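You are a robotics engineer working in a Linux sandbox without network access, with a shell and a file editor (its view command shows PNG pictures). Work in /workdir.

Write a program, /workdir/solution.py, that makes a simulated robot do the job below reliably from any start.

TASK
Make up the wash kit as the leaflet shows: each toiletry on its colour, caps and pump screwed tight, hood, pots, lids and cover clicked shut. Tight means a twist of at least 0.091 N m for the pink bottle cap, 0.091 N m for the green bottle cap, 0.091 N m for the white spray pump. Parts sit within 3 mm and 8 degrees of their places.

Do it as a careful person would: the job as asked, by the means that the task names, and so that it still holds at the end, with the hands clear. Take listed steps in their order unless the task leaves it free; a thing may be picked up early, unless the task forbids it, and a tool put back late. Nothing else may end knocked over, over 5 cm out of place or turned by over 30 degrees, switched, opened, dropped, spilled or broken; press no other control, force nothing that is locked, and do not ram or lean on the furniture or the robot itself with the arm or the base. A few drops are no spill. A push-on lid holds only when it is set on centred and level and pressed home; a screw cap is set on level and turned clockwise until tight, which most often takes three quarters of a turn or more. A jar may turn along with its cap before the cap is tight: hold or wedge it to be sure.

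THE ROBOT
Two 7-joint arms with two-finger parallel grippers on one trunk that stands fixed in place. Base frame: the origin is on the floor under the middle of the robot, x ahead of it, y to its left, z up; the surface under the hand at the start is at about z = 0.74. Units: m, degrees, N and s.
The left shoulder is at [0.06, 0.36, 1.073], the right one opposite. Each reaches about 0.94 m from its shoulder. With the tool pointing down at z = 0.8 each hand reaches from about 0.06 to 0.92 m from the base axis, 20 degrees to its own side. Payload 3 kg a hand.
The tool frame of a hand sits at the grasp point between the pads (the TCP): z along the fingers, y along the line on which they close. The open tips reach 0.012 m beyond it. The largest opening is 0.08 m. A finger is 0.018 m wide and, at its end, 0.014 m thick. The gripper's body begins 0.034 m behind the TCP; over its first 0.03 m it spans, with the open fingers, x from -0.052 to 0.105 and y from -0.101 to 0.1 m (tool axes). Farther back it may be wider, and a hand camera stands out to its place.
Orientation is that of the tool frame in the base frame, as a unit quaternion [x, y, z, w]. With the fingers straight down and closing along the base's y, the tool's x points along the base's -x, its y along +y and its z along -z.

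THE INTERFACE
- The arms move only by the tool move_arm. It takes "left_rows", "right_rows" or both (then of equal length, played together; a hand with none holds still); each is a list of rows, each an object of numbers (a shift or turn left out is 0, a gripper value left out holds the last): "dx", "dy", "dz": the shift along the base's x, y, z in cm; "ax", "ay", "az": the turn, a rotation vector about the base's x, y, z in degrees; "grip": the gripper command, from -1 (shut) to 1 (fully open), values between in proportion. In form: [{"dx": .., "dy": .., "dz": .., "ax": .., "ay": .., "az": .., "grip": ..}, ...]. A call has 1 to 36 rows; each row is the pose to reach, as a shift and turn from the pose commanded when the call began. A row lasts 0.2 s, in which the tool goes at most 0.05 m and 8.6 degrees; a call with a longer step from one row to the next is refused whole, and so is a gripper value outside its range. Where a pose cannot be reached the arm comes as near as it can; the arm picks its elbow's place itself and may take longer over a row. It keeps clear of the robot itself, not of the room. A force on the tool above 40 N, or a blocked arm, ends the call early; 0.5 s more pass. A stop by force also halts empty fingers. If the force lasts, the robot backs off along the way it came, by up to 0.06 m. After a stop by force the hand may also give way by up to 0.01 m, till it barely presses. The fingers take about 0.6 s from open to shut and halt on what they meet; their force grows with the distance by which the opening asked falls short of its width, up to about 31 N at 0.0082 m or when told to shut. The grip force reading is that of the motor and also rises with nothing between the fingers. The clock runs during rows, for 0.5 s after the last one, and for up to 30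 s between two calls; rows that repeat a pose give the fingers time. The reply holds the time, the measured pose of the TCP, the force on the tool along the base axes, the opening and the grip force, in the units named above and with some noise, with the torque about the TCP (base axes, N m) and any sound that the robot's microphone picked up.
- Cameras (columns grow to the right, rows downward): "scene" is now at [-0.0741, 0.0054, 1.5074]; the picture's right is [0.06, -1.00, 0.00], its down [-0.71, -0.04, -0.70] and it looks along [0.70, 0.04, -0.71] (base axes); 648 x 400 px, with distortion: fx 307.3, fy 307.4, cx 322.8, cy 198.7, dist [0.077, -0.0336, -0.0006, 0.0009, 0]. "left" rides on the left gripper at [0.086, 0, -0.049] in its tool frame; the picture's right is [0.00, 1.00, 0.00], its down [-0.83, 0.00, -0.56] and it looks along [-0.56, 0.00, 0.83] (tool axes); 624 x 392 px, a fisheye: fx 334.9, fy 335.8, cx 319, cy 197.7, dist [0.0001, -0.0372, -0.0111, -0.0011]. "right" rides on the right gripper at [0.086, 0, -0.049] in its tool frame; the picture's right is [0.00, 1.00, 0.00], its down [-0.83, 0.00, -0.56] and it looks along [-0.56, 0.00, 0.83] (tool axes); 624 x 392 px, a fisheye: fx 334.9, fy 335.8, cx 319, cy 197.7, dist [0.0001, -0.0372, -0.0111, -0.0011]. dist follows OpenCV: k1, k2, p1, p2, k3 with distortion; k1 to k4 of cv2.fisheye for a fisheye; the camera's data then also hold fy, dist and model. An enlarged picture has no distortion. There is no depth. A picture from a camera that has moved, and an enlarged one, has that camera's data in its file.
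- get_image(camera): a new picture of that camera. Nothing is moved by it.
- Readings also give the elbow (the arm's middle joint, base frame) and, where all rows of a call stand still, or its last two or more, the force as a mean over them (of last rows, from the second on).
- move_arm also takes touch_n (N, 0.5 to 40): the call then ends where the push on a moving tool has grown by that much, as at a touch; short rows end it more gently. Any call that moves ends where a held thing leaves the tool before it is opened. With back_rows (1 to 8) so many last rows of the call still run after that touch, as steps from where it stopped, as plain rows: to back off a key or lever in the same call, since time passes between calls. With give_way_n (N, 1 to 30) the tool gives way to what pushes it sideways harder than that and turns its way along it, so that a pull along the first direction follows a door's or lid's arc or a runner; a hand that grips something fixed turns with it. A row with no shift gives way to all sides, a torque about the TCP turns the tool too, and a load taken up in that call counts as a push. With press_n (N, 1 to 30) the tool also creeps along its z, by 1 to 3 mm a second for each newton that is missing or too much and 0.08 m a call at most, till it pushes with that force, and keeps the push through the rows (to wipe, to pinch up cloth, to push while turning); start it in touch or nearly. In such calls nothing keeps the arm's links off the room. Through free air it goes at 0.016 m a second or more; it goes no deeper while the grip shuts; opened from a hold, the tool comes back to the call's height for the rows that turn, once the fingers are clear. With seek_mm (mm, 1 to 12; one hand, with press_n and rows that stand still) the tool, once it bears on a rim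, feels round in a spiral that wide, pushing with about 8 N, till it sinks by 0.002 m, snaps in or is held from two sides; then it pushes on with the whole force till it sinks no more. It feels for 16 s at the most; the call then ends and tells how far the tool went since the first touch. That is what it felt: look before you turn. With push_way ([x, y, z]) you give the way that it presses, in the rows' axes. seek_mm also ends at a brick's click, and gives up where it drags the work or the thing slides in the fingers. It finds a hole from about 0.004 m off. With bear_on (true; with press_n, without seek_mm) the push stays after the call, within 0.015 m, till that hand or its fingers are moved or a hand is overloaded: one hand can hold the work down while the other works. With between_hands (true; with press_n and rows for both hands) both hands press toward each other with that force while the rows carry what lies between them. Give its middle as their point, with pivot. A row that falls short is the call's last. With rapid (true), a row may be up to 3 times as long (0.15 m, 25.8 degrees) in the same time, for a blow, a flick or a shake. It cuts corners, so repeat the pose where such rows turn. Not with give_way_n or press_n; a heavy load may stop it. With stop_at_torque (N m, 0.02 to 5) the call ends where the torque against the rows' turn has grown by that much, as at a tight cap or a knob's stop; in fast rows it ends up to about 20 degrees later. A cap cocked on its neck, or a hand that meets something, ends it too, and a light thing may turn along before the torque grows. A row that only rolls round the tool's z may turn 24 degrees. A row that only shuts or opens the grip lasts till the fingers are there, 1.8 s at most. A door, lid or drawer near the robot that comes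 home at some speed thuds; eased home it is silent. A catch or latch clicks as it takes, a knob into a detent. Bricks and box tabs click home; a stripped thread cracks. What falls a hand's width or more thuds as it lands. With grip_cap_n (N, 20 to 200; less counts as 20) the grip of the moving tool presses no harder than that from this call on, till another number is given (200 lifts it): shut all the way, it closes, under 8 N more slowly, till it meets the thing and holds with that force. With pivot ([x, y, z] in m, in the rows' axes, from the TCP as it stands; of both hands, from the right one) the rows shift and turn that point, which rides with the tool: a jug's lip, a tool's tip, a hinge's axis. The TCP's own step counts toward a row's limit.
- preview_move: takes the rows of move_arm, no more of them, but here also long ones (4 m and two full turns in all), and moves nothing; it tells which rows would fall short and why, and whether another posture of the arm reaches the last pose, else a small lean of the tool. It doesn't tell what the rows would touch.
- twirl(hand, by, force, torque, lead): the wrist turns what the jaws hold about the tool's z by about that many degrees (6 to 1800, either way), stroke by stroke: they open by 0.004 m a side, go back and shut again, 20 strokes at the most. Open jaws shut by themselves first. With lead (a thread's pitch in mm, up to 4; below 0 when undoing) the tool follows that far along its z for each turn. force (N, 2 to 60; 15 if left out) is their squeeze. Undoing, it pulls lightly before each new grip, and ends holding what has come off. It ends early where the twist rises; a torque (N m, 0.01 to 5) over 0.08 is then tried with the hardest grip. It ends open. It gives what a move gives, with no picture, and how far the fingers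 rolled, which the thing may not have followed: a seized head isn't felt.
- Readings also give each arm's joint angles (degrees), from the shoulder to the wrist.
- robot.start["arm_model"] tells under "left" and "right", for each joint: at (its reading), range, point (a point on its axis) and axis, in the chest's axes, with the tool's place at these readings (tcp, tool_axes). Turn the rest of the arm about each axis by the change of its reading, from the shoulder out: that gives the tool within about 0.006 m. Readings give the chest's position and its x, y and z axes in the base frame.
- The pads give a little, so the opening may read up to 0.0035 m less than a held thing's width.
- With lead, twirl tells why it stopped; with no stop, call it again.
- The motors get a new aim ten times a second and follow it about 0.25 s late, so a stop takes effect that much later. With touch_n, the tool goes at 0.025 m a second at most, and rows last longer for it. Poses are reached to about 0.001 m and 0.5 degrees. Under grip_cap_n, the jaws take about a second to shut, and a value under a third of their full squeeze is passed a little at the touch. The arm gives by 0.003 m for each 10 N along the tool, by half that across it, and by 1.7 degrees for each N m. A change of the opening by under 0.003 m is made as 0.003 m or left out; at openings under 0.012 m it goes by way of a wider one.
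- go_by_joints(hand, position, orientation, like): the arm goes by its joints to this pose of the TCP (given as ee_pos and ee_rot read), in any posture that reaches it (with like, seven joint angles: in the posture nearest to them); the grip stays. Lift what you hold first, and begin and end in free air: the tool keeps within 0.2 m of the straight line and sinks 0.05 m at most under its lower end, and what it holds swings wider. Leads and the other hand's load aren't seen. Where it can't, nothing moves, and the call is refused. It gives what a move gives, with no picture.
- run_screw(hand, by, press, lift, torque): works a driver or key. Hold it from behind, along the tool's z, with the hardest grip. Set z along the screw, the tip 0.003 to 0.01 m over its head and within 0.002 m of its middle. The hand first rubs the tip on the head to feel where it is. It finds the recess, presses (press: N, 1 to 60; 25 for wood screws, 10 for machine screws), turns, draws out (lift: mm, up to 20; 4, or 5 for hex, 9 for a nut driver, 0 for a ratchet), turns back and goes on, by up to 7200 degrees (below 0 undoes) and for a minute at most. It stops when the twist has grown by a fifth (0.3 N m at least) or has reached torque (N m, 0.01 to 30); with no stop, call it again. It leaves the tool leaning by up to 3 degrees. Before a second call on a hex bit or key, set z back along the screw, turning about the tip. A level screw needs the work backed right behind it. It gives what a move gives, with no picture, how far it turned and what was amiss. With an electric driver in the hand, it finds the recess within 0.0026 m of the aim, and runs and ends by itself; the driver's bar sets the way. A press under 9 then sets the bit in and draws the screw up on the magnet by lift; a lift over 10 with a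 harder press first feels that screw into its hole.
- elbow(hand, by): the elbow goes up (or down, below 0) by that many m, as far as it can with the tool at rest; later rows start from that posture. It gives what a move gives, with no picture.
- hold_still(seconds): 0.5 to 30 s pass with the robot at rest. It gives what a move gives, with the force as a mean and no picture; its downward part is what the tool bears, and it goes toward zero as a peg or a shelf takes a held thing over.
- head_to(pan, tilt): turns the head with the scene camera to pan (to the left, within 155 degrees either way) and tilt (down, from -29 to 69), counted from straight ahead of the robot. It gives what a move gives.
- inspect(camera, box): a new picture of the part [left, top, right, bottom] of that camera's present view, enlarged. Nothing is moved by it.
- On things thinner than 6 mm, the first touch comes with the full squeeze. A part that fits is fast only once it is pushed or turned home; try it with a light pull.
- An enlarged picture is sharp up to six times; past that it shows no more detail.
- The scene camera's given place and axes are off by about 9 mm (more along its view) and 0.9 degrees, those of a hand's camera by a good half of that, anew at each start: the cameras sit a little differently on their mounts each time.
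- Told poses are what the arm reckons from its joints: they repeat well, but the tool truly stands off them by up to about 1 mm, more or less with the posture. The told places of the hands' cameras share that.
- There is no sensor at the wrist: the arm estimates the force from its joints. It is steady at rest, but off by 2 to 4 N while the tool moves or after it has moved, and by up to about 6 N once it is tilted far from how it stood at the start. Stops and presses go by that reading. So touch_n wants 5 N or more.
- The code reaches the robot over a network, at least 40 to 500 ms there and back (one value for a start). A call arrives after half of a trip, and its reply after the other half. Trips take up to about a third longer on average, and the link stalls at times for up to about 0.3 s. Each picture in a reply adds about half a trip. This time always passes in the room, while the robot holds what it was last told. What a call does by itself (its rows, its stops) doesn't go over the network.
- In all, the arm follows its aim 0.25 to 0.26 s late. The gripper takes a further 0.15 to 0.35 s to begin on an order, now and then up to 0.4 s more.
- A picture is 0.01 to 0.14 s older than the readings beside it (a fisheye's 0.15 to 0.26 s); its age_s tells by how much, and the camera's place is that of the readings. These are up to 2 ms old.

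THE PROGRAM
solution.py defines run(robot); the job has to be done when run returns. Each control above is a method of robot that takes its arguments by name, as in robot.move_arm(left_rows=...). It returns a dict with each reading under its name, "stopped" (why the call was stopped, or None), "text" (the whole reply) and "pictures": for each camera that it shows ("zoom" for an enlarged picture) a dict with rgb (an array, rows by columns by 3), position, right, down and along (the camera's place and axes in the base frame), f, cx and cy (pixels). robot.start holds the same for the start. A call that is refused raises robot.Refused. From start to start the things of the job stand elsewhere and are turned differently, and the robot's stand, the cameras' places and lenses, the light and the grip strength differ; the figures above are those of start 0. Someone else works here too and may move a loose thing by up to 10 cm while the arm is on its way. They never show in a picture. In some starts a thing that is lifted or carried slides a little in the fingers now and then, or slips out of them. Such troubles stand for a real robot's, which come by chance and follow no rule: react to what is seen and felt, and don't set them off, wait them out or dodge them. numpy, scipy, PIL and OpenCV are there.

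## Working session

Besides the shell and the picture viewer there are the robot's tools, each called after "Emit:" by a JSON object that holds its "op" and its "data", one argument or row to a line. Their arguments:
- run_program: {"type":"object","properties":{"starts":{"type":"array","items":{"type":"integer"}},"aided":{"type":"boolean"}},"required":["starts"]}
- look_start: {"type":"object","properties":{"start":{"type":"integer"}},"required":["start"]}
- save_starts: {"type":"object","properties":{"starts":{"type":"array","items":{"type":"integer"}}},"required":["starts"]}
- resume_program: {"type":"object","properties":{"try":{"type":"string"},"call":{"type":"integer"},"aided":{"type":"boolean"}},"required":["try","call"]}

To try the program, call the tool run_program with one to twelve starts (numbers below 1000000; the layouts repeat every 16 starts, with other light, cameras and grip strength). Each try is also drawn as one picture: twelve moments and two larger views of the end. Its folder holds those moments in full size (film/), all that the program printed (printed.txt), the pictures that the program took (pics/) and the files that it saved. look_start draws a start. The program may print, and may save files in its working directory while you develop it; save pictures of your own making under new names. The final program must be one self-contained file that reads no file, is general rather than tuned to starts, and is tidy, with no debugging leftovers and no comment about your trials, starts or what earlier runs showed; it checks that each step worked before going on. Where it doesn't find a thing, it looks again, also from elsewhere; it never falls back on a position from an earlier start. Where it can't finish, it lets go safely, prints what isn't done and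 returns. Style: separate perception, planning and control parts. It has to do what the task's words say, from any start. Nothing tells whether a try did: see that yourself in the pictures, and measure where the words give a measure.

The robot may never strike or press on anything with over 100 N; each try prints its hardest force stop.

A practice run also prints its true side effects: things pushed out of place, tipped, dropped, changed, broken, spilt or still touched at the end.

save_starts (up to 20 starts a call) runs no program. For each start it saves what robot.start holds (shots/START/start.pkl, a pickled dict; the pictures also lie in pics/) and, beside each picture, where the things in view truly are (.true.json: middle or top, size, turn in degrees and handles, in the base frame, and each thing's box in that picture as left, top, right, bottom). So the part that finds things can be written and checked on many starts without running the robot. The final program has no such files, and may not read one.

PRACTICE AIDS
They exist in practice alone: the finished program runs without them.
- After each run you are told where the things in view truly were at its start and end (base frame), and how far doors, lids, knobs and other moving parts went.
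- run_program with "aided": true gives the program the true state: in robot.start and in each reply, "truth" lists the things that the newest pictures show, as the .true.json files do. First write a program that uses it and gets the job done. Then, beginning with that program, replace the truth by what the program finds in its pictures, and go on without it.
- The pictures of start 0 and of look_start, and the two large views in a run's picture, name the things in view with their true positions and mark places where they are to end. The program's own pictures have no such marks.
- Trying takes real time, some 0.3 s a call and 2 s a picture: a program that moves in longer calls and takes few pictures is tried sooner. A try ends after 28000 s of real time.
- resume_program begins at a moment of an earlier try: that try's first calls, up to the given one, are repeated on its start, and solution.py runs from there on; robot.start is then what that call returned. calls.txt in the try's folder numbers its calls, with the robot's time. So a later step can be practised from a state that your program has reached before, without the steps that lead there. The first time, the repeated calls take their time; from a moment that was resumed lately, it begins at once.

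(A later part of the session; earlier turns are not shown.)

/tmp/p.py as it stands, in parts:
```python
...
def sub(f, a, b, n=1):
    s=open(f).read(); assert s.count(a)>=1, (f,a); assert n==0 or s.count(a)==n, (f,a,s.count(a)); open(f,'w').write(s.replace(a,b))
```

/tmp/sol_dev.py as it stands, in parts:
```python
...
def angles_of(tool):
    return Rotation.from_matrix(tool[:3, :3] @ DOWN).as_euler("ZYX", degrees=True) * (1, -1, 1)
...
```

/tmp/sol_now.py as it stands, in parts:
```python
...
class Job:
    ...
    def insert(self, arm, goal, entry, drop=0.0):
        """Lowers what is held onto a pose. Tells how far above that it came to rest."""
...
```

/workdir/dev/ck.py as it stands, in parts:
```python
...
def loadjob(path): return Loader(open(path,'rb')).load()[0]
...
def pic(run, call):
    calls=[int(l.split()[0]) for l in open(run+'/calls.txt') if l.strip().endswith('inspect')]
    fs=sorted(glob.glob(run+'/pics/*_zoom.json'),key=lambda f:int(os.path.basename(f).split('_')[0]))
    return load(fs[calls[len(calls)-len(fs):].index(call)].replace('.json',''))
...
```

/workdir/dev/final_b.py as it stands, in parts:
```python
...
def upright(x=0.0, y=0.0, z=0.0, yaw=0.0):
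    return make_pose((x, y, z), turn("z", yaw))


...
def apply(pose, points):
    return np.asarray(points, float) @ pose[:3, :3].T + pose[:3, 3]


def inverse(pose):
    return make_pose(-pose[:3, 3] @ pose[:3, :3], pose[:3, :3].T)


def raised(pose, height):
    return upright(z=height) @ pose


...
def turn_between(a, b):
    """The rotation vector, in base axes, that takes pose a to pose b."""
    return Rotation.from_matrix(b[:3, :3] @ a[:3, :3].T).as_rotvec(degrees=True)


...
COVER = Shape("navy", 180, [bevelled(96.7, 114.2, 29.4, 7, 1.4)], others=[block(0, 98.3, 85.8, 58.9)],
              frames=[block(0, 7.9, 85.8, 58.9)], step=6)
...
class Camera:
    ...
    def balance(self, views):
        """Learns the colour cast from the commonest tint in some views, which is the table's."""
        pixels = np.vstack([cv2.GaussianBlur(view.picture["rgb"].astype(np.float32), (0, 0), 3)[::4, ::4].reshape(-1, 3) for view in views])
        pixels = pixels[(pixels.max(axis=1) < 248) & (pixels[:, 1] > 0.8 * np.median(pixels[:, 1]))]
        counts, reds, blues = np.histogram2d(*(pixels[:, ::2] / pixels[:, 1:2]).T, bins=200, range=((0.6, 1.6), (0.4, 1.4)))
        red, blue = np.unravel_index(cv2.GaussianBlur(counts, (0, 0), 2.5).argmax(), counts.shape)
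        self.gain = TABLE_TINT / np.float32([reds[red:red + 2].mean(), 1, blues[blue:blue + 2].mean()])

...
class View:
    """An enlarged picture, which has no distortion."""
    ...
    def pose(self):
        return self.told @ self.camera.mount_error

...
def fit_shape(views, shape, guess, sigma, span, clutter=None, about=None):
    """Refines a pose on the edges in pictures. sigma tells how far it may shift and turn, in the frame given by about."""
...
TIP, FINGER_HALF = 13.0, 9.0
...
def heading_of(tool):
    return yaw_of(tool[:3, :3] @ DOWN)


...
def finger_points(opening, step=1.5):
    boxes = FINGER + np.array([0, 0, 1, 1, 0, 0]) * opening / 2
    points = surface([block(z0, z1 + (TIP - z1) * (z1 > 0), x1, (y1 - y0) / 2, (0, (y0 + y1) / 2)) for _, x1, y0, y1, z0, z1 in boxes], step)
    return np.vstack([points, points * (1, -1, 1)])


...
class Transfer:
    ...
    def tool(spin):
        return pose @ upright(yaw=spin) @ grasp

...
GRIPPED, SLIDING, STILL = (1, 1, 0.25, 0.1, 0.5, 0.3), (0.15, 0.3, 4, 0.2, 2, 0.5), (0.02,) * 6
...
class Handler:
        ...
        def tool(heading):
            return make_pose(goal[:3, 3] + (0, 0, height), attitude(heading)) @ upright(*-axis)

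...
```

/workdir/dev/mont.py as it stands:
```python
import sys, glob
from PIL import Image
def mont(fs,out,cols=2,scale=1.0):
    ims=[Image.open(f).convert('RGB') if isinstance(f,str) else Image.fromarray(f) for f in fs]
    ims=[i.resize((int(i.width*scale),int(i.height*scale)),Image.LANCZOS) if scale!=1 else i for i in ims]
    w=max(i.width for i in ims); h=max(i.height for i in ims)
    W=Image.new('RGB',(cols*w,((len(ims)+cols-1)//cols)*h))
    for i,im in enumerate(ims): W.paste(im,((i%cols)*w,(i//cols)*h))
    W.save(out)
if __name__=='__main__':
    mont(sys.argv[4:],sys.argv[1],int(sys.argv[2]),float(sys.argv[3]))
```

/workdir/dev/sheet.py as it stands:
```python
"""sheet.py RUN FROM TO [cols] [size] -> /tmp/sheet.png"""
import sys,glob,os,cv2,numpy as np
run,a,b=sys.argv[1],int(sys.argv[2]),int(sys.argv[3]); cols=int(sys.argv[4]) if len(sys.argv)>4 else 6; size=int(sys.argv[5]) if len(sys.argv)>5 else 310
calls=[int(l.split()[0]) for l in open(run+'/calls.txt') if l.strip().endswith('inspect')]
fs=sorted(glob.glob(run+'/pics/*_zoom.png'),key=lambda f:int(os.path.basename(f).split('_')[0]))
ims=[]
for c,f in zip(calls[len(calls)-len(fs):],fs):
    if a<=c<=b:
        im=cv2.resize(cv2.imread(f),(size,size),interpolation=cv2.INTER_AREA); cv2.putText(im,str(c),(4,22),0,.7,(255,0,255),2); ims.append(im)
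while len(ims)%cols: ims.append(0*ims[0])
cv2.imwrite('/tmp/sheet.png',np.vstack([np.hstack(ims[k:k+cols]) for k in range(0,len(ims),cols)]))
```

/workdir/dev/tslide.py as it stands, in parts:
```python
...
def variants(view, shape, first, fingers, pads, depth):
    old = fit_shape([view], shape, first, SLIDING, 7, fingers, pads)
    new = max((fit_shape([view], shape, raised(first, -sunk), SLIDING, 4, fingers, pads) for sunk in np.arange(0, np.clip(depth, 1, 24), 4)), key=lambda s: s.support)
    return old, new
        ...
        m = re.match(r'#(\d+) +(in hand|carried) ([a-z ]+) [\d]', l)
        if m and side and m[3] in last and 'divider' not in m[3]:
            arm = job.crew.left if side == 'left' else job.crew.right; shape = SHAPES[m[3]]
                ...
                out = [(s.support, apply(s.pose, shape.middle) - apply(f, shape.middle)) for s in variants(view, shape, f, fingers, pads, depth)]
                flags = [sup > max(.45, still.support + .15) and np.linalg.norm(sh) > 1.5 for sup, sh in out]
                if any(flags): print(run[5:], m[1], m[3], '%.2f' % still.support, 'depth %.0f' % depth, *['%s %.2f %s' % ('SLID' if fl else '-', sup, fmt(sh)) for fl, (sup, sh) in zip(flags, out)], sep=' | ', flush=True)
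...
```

View /tmp/sheet.png

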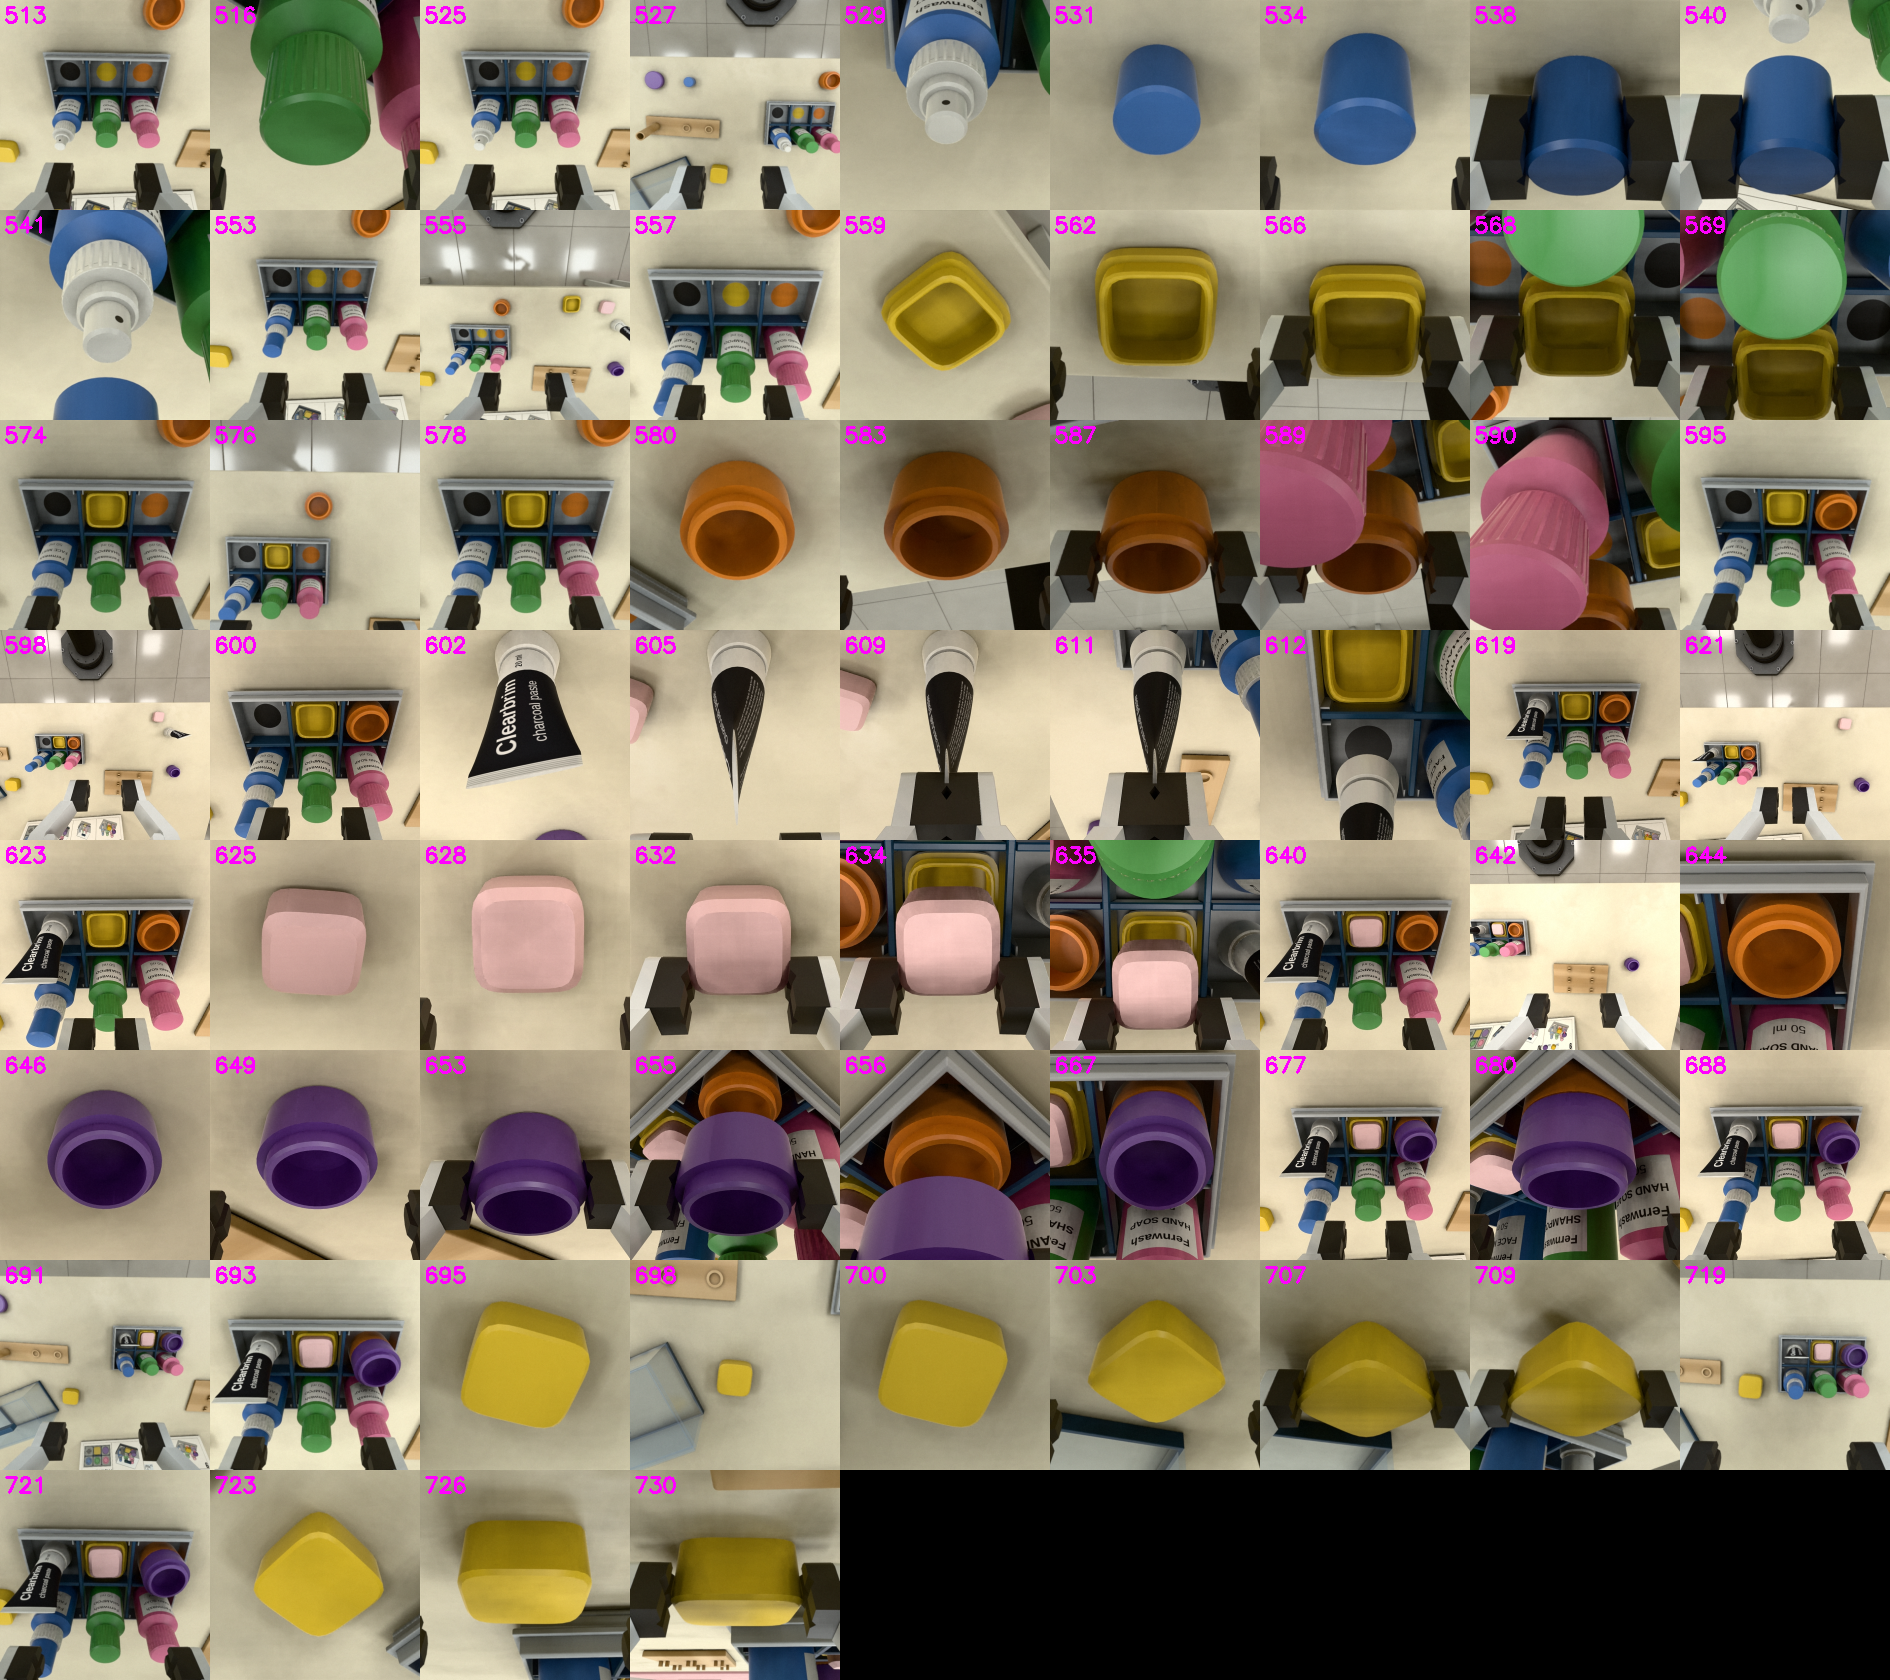

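View /tmp/ends.png

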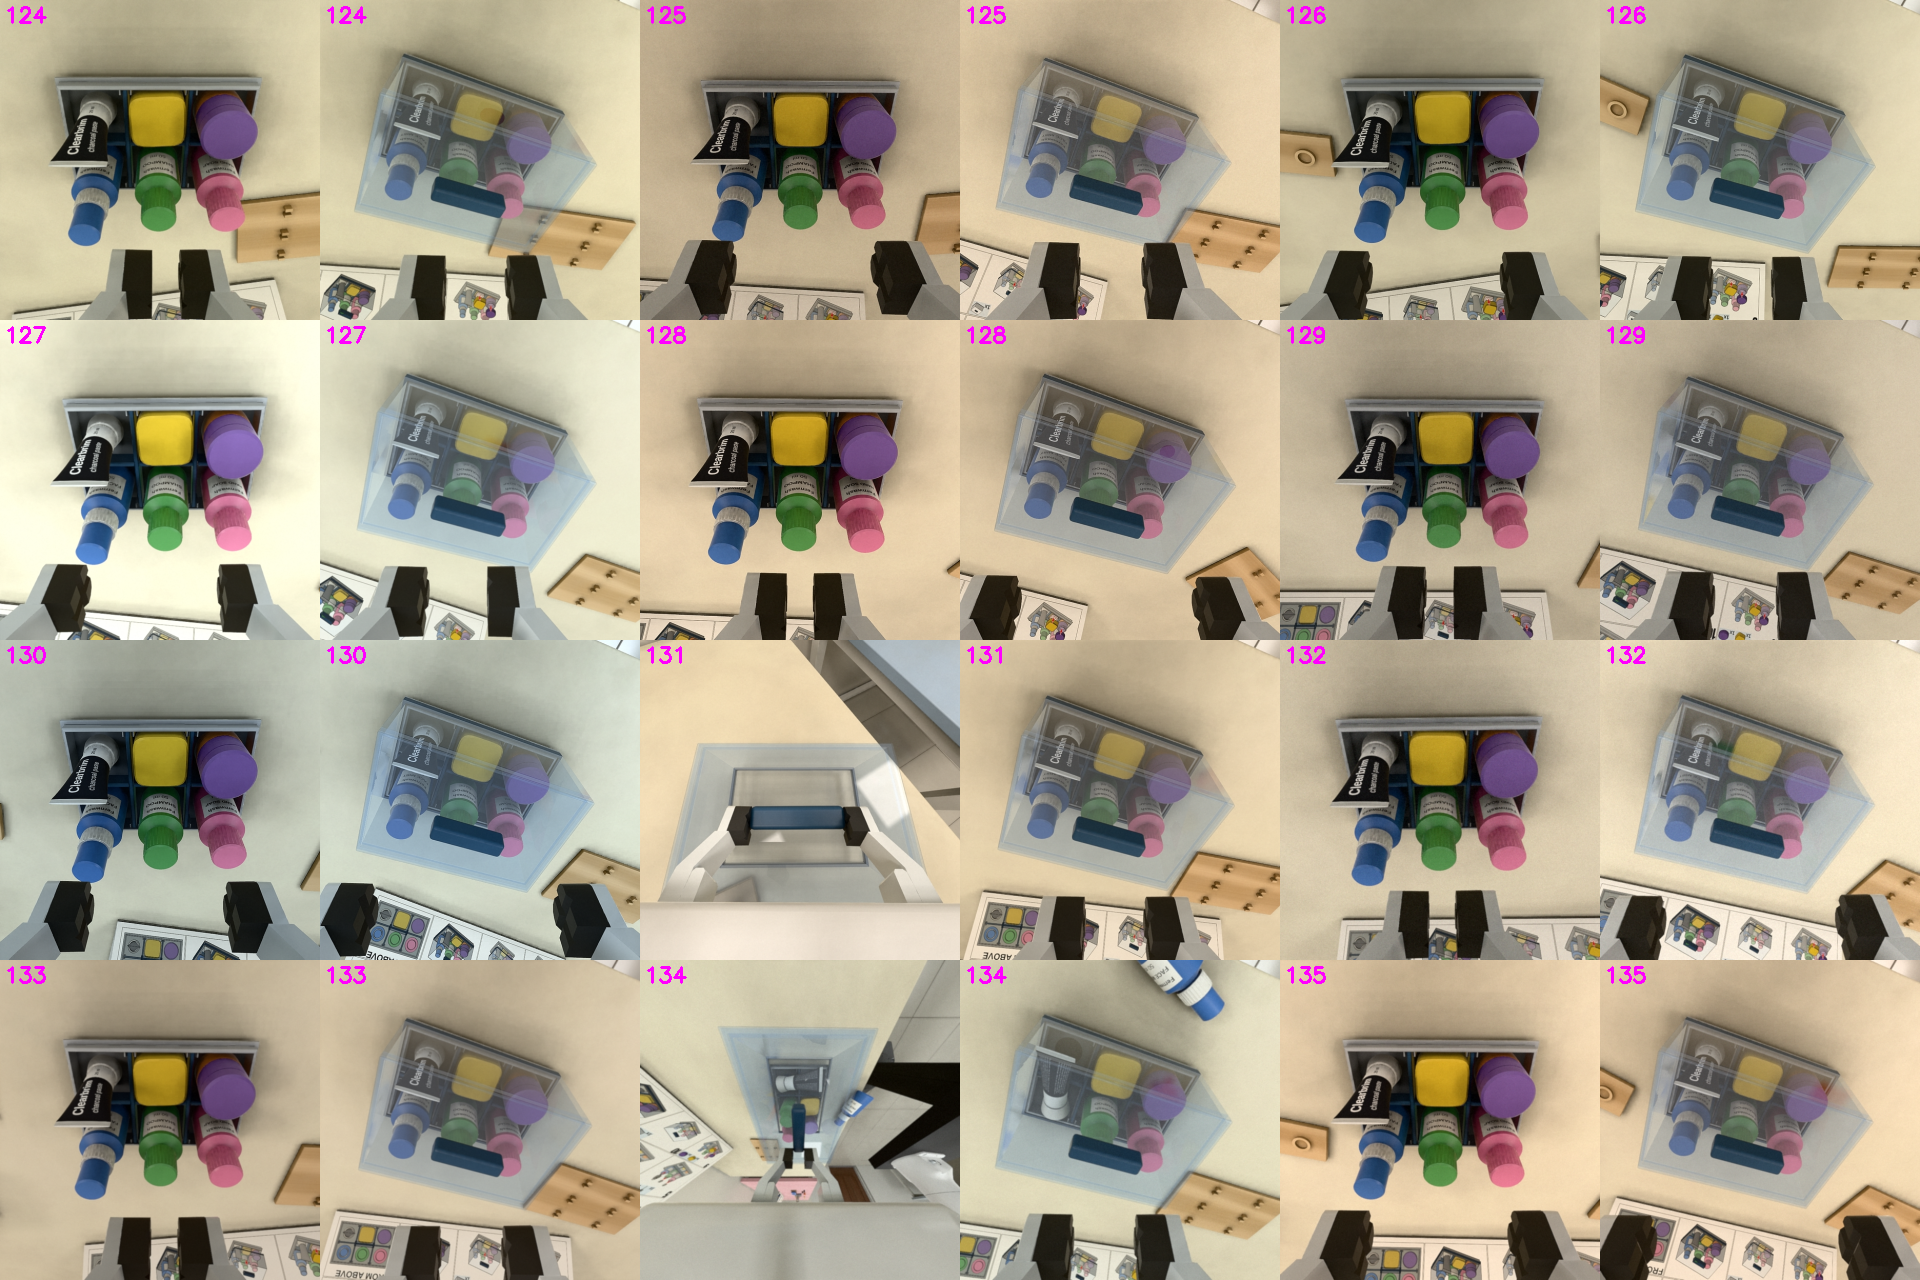

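```bash
cd /workdir; python3 dev/sheet.py runs/058_start134 730 870 8 230; awk '$1>=728 && $1<=800 {printf "%s:%s:%s ", $1,$2,substr($4,1,4)}' runs/058_start134/calls.txt
```

```text
728:1322.4:move 729:1323.6:move 730:1323.6:insp 731:1331.2:move 732:1331.2:insp 733:1331.4:insp 734:1333.0:move 735:1334.8:move 736:1336.0:move 737:1338.3:move 738:1338.3:insp 739:1340.0:move 740:1340.1:insp 741:1340.9:prev 742:1348.5:move 743:1351.9:move 744:1353.7:move 745:1355.4:move 746:1357.2:move 747:1358.0:move 748:1364.6:move 749:1364.7:insp 750:1368.5:move 751:1368.5:insp 752:1372.5:move 753:1372.7:insp 754:1377.3:move 755:1377.4:insp 756:1377.9:prev 757:1379.7:move 758:1379.8:insp 759:1381.2:move 760:1382.4:move 761:1383.6:move 762:1383.6:insp 763:1393.0:move 764:1393.9:move 765:1394.0:insp 766:1394.1:insp 767:1395.7:move 768:1397.4:move 769:1399.1:move 770:1400.9:move 771:1401.7:move 772:1403.1:move 773:1405.2:move 774:1405.2:insp 775:1405.4:prev 776:1407.4:move 777:1409.8:move 778:1411.5:move 779:1413.3:move 780:1415.0:move 781:1416.8:move 782:1417.6:move 783:1420.0:move 784:1420.0:insp 785:1420.8:prev 786:1426.8:move 787:1426.8:insp 788:1428.2:move 789:1429.4:move 790:1431.3:move 791:1433.3:move 792:1434.2:move 793:1435.7:move 794:1441.5:move 795:1441.6:insp 796:1442.9:move 797:1443.0:insp 798:1444.3:move 799:1444.3:insp 800:1445.7:move 
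```

View /tmp/sheet.png

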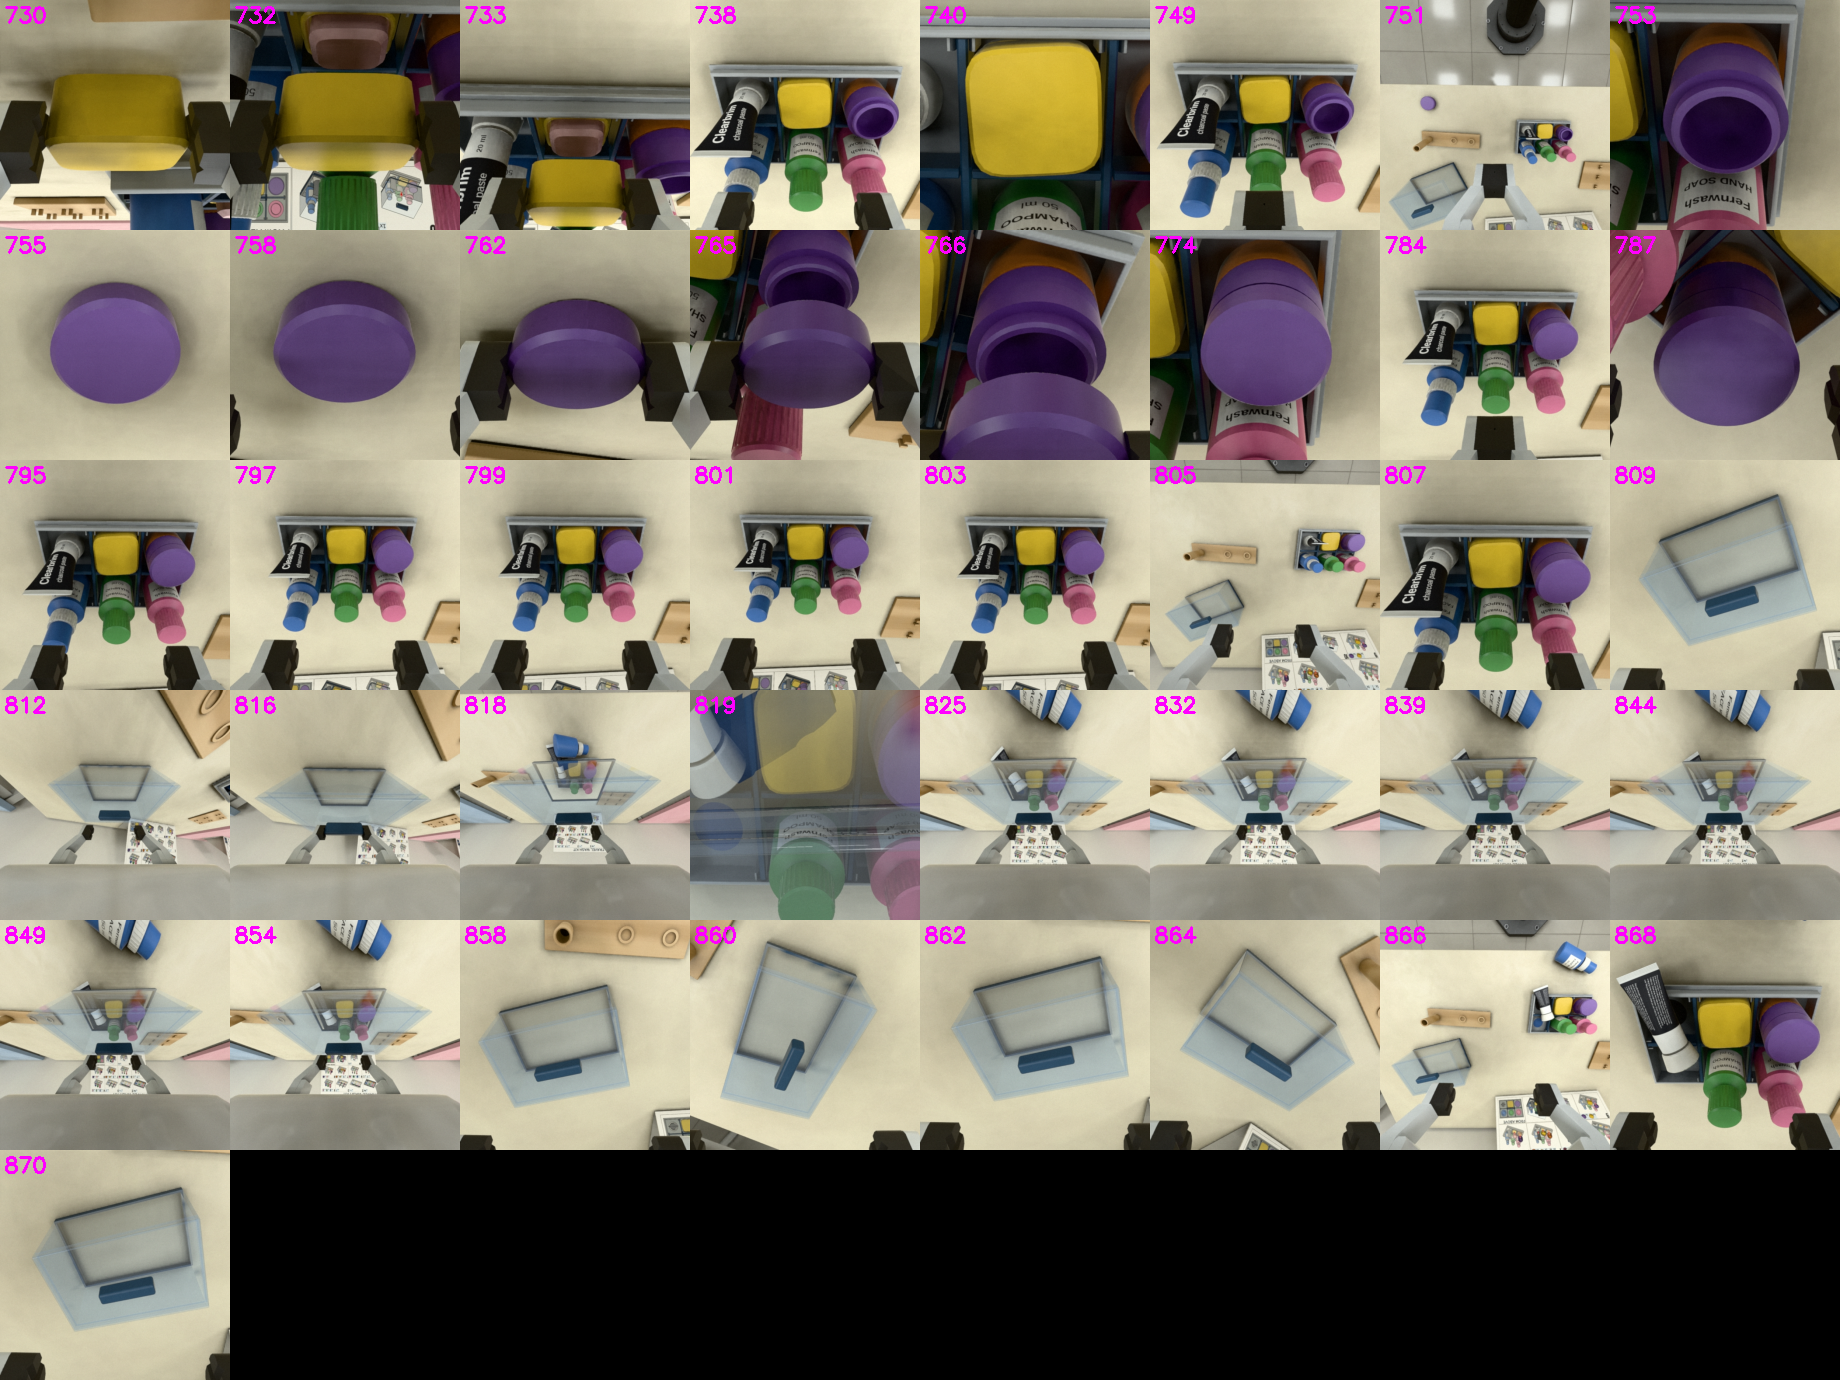

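```bash
cd /workdir; python3 - <<'E'
import sys; sys.path.insert(0,'dev')
from ck import *
run='runs/058_start134'
ims=[]
for c in (816,818,825):
    p=pic(run,c); print(c,p['rgb'].shape,p['f'],p['cx'],p['cy'],p['position'],p['along'],p['right'], {k:v for k,v in p.items() if k=='age_s'})
    ims.append(cv2.resize(p['rgb'][...,::-1],(640,640)))
cv2.imwrite('/tmp/a.png',np.hstack(ims))
E
awk '$1>=807 && $1<=830 {printf "%s:%s:%s ", $1,$2,substr($4,1,4)}' runs/058_start134/calls.txt
```

```text
816 (624, 624, 3) 145.5 311.8 311.8 [ 0.77 -0.39  0.88] [ 0.7   0.3  -0.65] [-0.39  0.92  0.  ] {'age_s': 0.161}
818 (624, 624, 3) 145.5 311.8 311.8 [0.58 0.01 1.  ] [ 0.76 -0.01 -0.65] [0.01 1.   0.  ] {'age_s': 0.16}
825 (624, 624, 3) 145.5 311.8 311.8 [0.58 0.   0.92] [ 0.76 -0.   -0.65] [0.01 1.   0.  ] {'age_s': 0.17}
807:1453.6:insp 808:1456.9:move 809:1457.0:insp 810:1457.1:prev 811:1460.1:move 812:1460.2:insp 813:1461.6:move 814:1462.8:move 815:1463.9:move 816:1464.1:insp 817:1472.1:move 818:1472.2:insp 819:1472.4:insp 820:1474.0:move 821:1475.2:move 822:1481.0:move 823:1482.8:move 824:1484.4:move 825:1484.4:insp 826:1486.8:move 827:1487.9:move 828:1489.1:move 829:1495.2:move 830:1497.0:move 
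```

View /tmp/a.png

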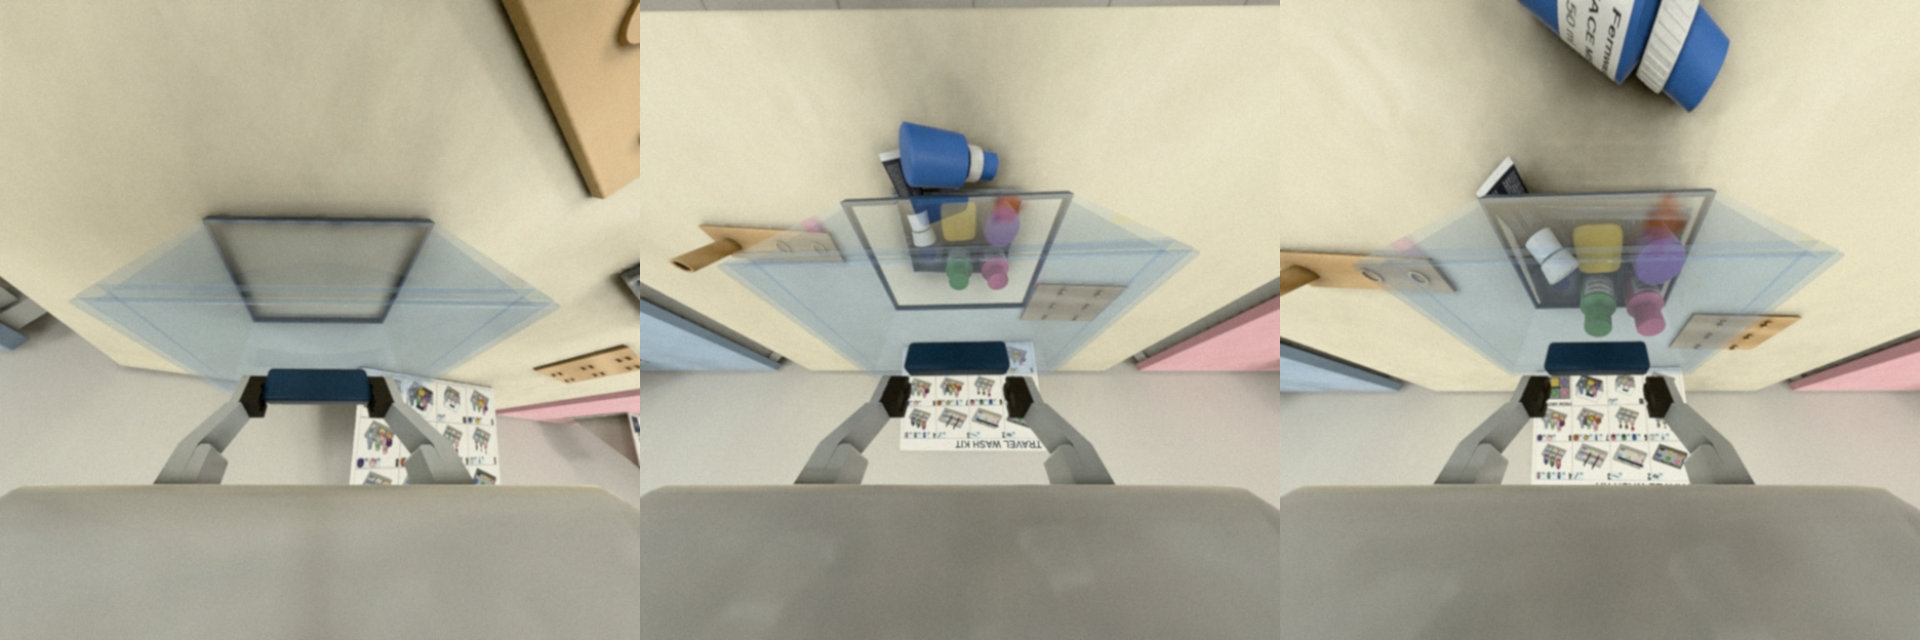

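```bash
cd /workdir; cat > /tmp/t.py <<'E'
import sys; sys.path.insert(0,'/workdir/dev')
from ck import *
import pickle
run='runs/058_start134'
job=loadjob(sorted(glob.glob('runs/057_start118/ck*.pkl'))[0]); cam=job.crew.right.camera; cam.mount_error=np.eye(4); cam.focus=1.0
cam.balance([View(pic(run,c),cam) for c in (805,866)])
v=View(pic(run,816),cam); tool=v.told@inverse(cam.told_mount); print('tool',tool[:3,3],angles_of(tool))
best=None
for yaw in (90,-90):
    g=upright(*(apply(tool,(0,0,TIP))[:2]),739.5,heading_of(tool)+yaw)
    s=fit_shape([v],COVER,g,(5,5,2,.3,.3,3),8); s=fit_shape([v],COVER,s.pose,(5,5,2,.3,.3,3),3); print(s.support,s.pose[:3,3])
taken=inverse(tool)@s.pose
for c in (818,825,854):
    v=View(pic(run,c),cam); tool=v.told@inverse(cam.told_mount); first=tool@taken
    fingers,pads=apply(tool,finger_points(58)),upright(*apply(tool,(0,0,TIP/2)),heading_of(tool))
    print(c,'planned rim z',first[2,3],'depth',apply(first,COVER.points)[:,2].max()-apply(tool,(0,0,TIP))[2])
    for sunk in range(0,30,4):
        s=fit_shape([v],COVER,raised(first,-sunk),SLIDING,4,fingers,pads); print('  ',sunk,'%.2f'%s.support,(s.pose-first)[:3,3],turn_between(first,s.pose))
E
python3 /tmp/t.py
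```

```text
tool [ 859.77 -351.62  854.82] [23.17 14.93  0.08]
1.0 [ 858.61 -353.89  743.53]
1.0 [ 858.59 -353.86  743.53]
818 planned rim z 868.6097015994353 depth 15.493523727132128
   0 0.29 [-2.93 -0.06 -1.41] [-0.02  1.59  0.02]
   4 0.46 [ -4.87   0.07 -12.7 ] [0.05 2.57 0.22]
   8 0.70 [ -5.56  -0.36 -16.5 ] [-0.12  2.82  0.4 ]
   12 0.85 [ -5.71  -0.46 -16.82] [-0.16  2.79  0.43]
   16 0.83 [ -5.72  -0.39 -16.8 ] [-0.13  2.71  0.4 ]
   20 0.82 [ -3.77  -0.16 -16.99] [-0.06  1.72  0.15]
   24 0.72 [ -1.22   0.04 -17.34] [-0.    0.54 -0.01]
   28 0.43 [ -2.25   0.19 -23.13] [0.06 0.97 0.09]
825 planned rim z 785.9210789411741 depth 15.584758572694795
   0 0.42 [ 1.64 -0.05  1.23] [-0.03 -0.89  0.16]
   4 0.72 [ -1.21   0.14 -15.29] [ 0.04  0.63 -0.08]
   8 0.76 [ -0.66   0.22 -16.84] [0.07 0.33 0.02]
   12 0.86 [ -6.02  -0.28 -16.78] [-0.1   2.94  0.06]
   16 0.78 [ -0.64   0.25 -17.24] [0.07 0.3  0.05]
   20 0.76 [ -0.54   0.29 -17.24] [0.08 0.24 0.  ]
   24 0.79 [ -0.5    0.37 -17.31] [0.1  0.22 0.06]
   28 0.36 [  0.59   0.13 -23.82] [ 0.04 -0.25 -0.07]
854 planned rim z 787.0344902737644 depth 15.51617725148958
   0 0.41 [ 1.67 -0.11  1.31] [-0.04 -0.91  0.06]
   4 0.69 [ -1.14   0.12 -15.09] [ 0.03  0.6  -0.02]
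   8 0.74 [ -0.7    0.09 -16.72] [ 0.02  0.34 -0.19]
   12 0.87 [ -5.64  -0.23 -16.65] [-0.08  2.75  0.11]
   16 0.79 [ -0.49   0.2  -17.07] [ 0.05  0.22 -0.12]
   20 0.77 [ -0.48   0.23 -17.08] [ 0.06  0.21 -0.12]
   24 0.76 [ -0.35   0.27 -17.24] [ 0.07  0.15 -0.13]
   28 0.39 [  0.9    0.27 -23.43] [ 0.08 -0.38 -0.23]
```

```bash
cd /workdir
python3 - <<'E'
import sys; sys.path.insert(0,'dev')
from p import sub
f='dev/tslide.py'
sub(f,"np.arange(0, np.clip(depth, 1, 24), 4)","np.arange(0, 23, 4)")
sub(f," and 'divider' not in m[3]"," and (os.environ.get('ONLY','') in m[3])")
sub(f,"np.linalg.norm(sh) > 1.5 for","np.linalg.norm(sh) > 1.5 > sh[2] for")
E
(ONLY=divider python3 dev/tslide.py runs/057_start1* runs/042* runs/043* runs/040* > /tmp/s1.txt 2>&1 &  sleep 1; python3 dev/tslide.py runs/057* runs/056* runs/043* > /tmp/s2.txt 2>&1; wait); cat /tmp/s1.txt; echo; grep -v divider /tmp/s2.txt | cut -c1-170; grep -n "def way_in" -A16 src/3_planning.py
```

```text
057_start119 | 178 | second short divider | 0.75 | depth 12 | - 0.88 [-0.6 0.3 -4.7] | SLID 0.90 [-0.8 0.3 -5.1]
36 carries

057_start118 | 703 | soap | 0.07 | depth 11 | SLID 0.80 [-1.1 -0.0 -3.6] | SLID 0.70 [-1.1 -0.2 -4.1]
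057_start119 | 766 | soap lid | 0.54 | depth 12 | - 0.73 [0.5 0.1 -1.0] | SLID 0.75 [0.5 0.6 -1.8]
057_start120 | 667 | hood | 0.28 | depth 17 | - 0.31 [-0.1 0.2 -9.8] | SLID 1.00 [-0.6 0.0 -13.9]
056_start104 | 905 | cover | 0.71 | depth 13 | SLID 1.00 [-0.2 -0.0 -4.7] | SLID 1.00 [-0.2 -0.0 -4.8]
056_start110 | 666 | tube | 0.45 | depth 6 | SLID 0.86 [0.0 0.2 -3.1] | SLID 0.88 [0.0 0.1 -3.2]
332 carries
503:def way_in(shape, goal, entry):
504-    """The poses through which a thing goes down to a seat. A divider enters one end first, and is leaned on that end."""
505-    if shape not in DIVIDERS or not entry:
506-        return [raised(goal, entry + 3)]
507-    steps = ((-1.7, -5, -16), (-1.7, 5, -6), (0.7, 5.5, -5), (1, 6.5, 6.5), (0.3, 9, 9))
508-    return [goal @ twist((shift, 0, entry - (first + last) / 2, 0, np.degrees((first - last) / 2 / shape.box[0, 1]), 0))
509-            for shift, first, last in steps]
510-
511-
512-def plan_push(reach, obstacles, top, opening):
513-    """The tool's poses, best first, at which its fingertips bear on a point."""
514-    options = []
515-    for heading, pitch in itertools.product(range(0, 360, 15), (0, 15, -15, 25, -25, 35, -35, 45, -45)):
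516-        axes = attitude(heading, pitch)
517-        tool = make_pose(top - axes @ (FINGER_HALF * np.sign(pitch), 0, TIP), axes)
518-        options.append((reach.cost(tool) + abs(pitch) / 15 + abs(wrap(heading - reach.bearing(top))) / 200, tool))
519-    obstacles = obstacles.near(top, 330)
```

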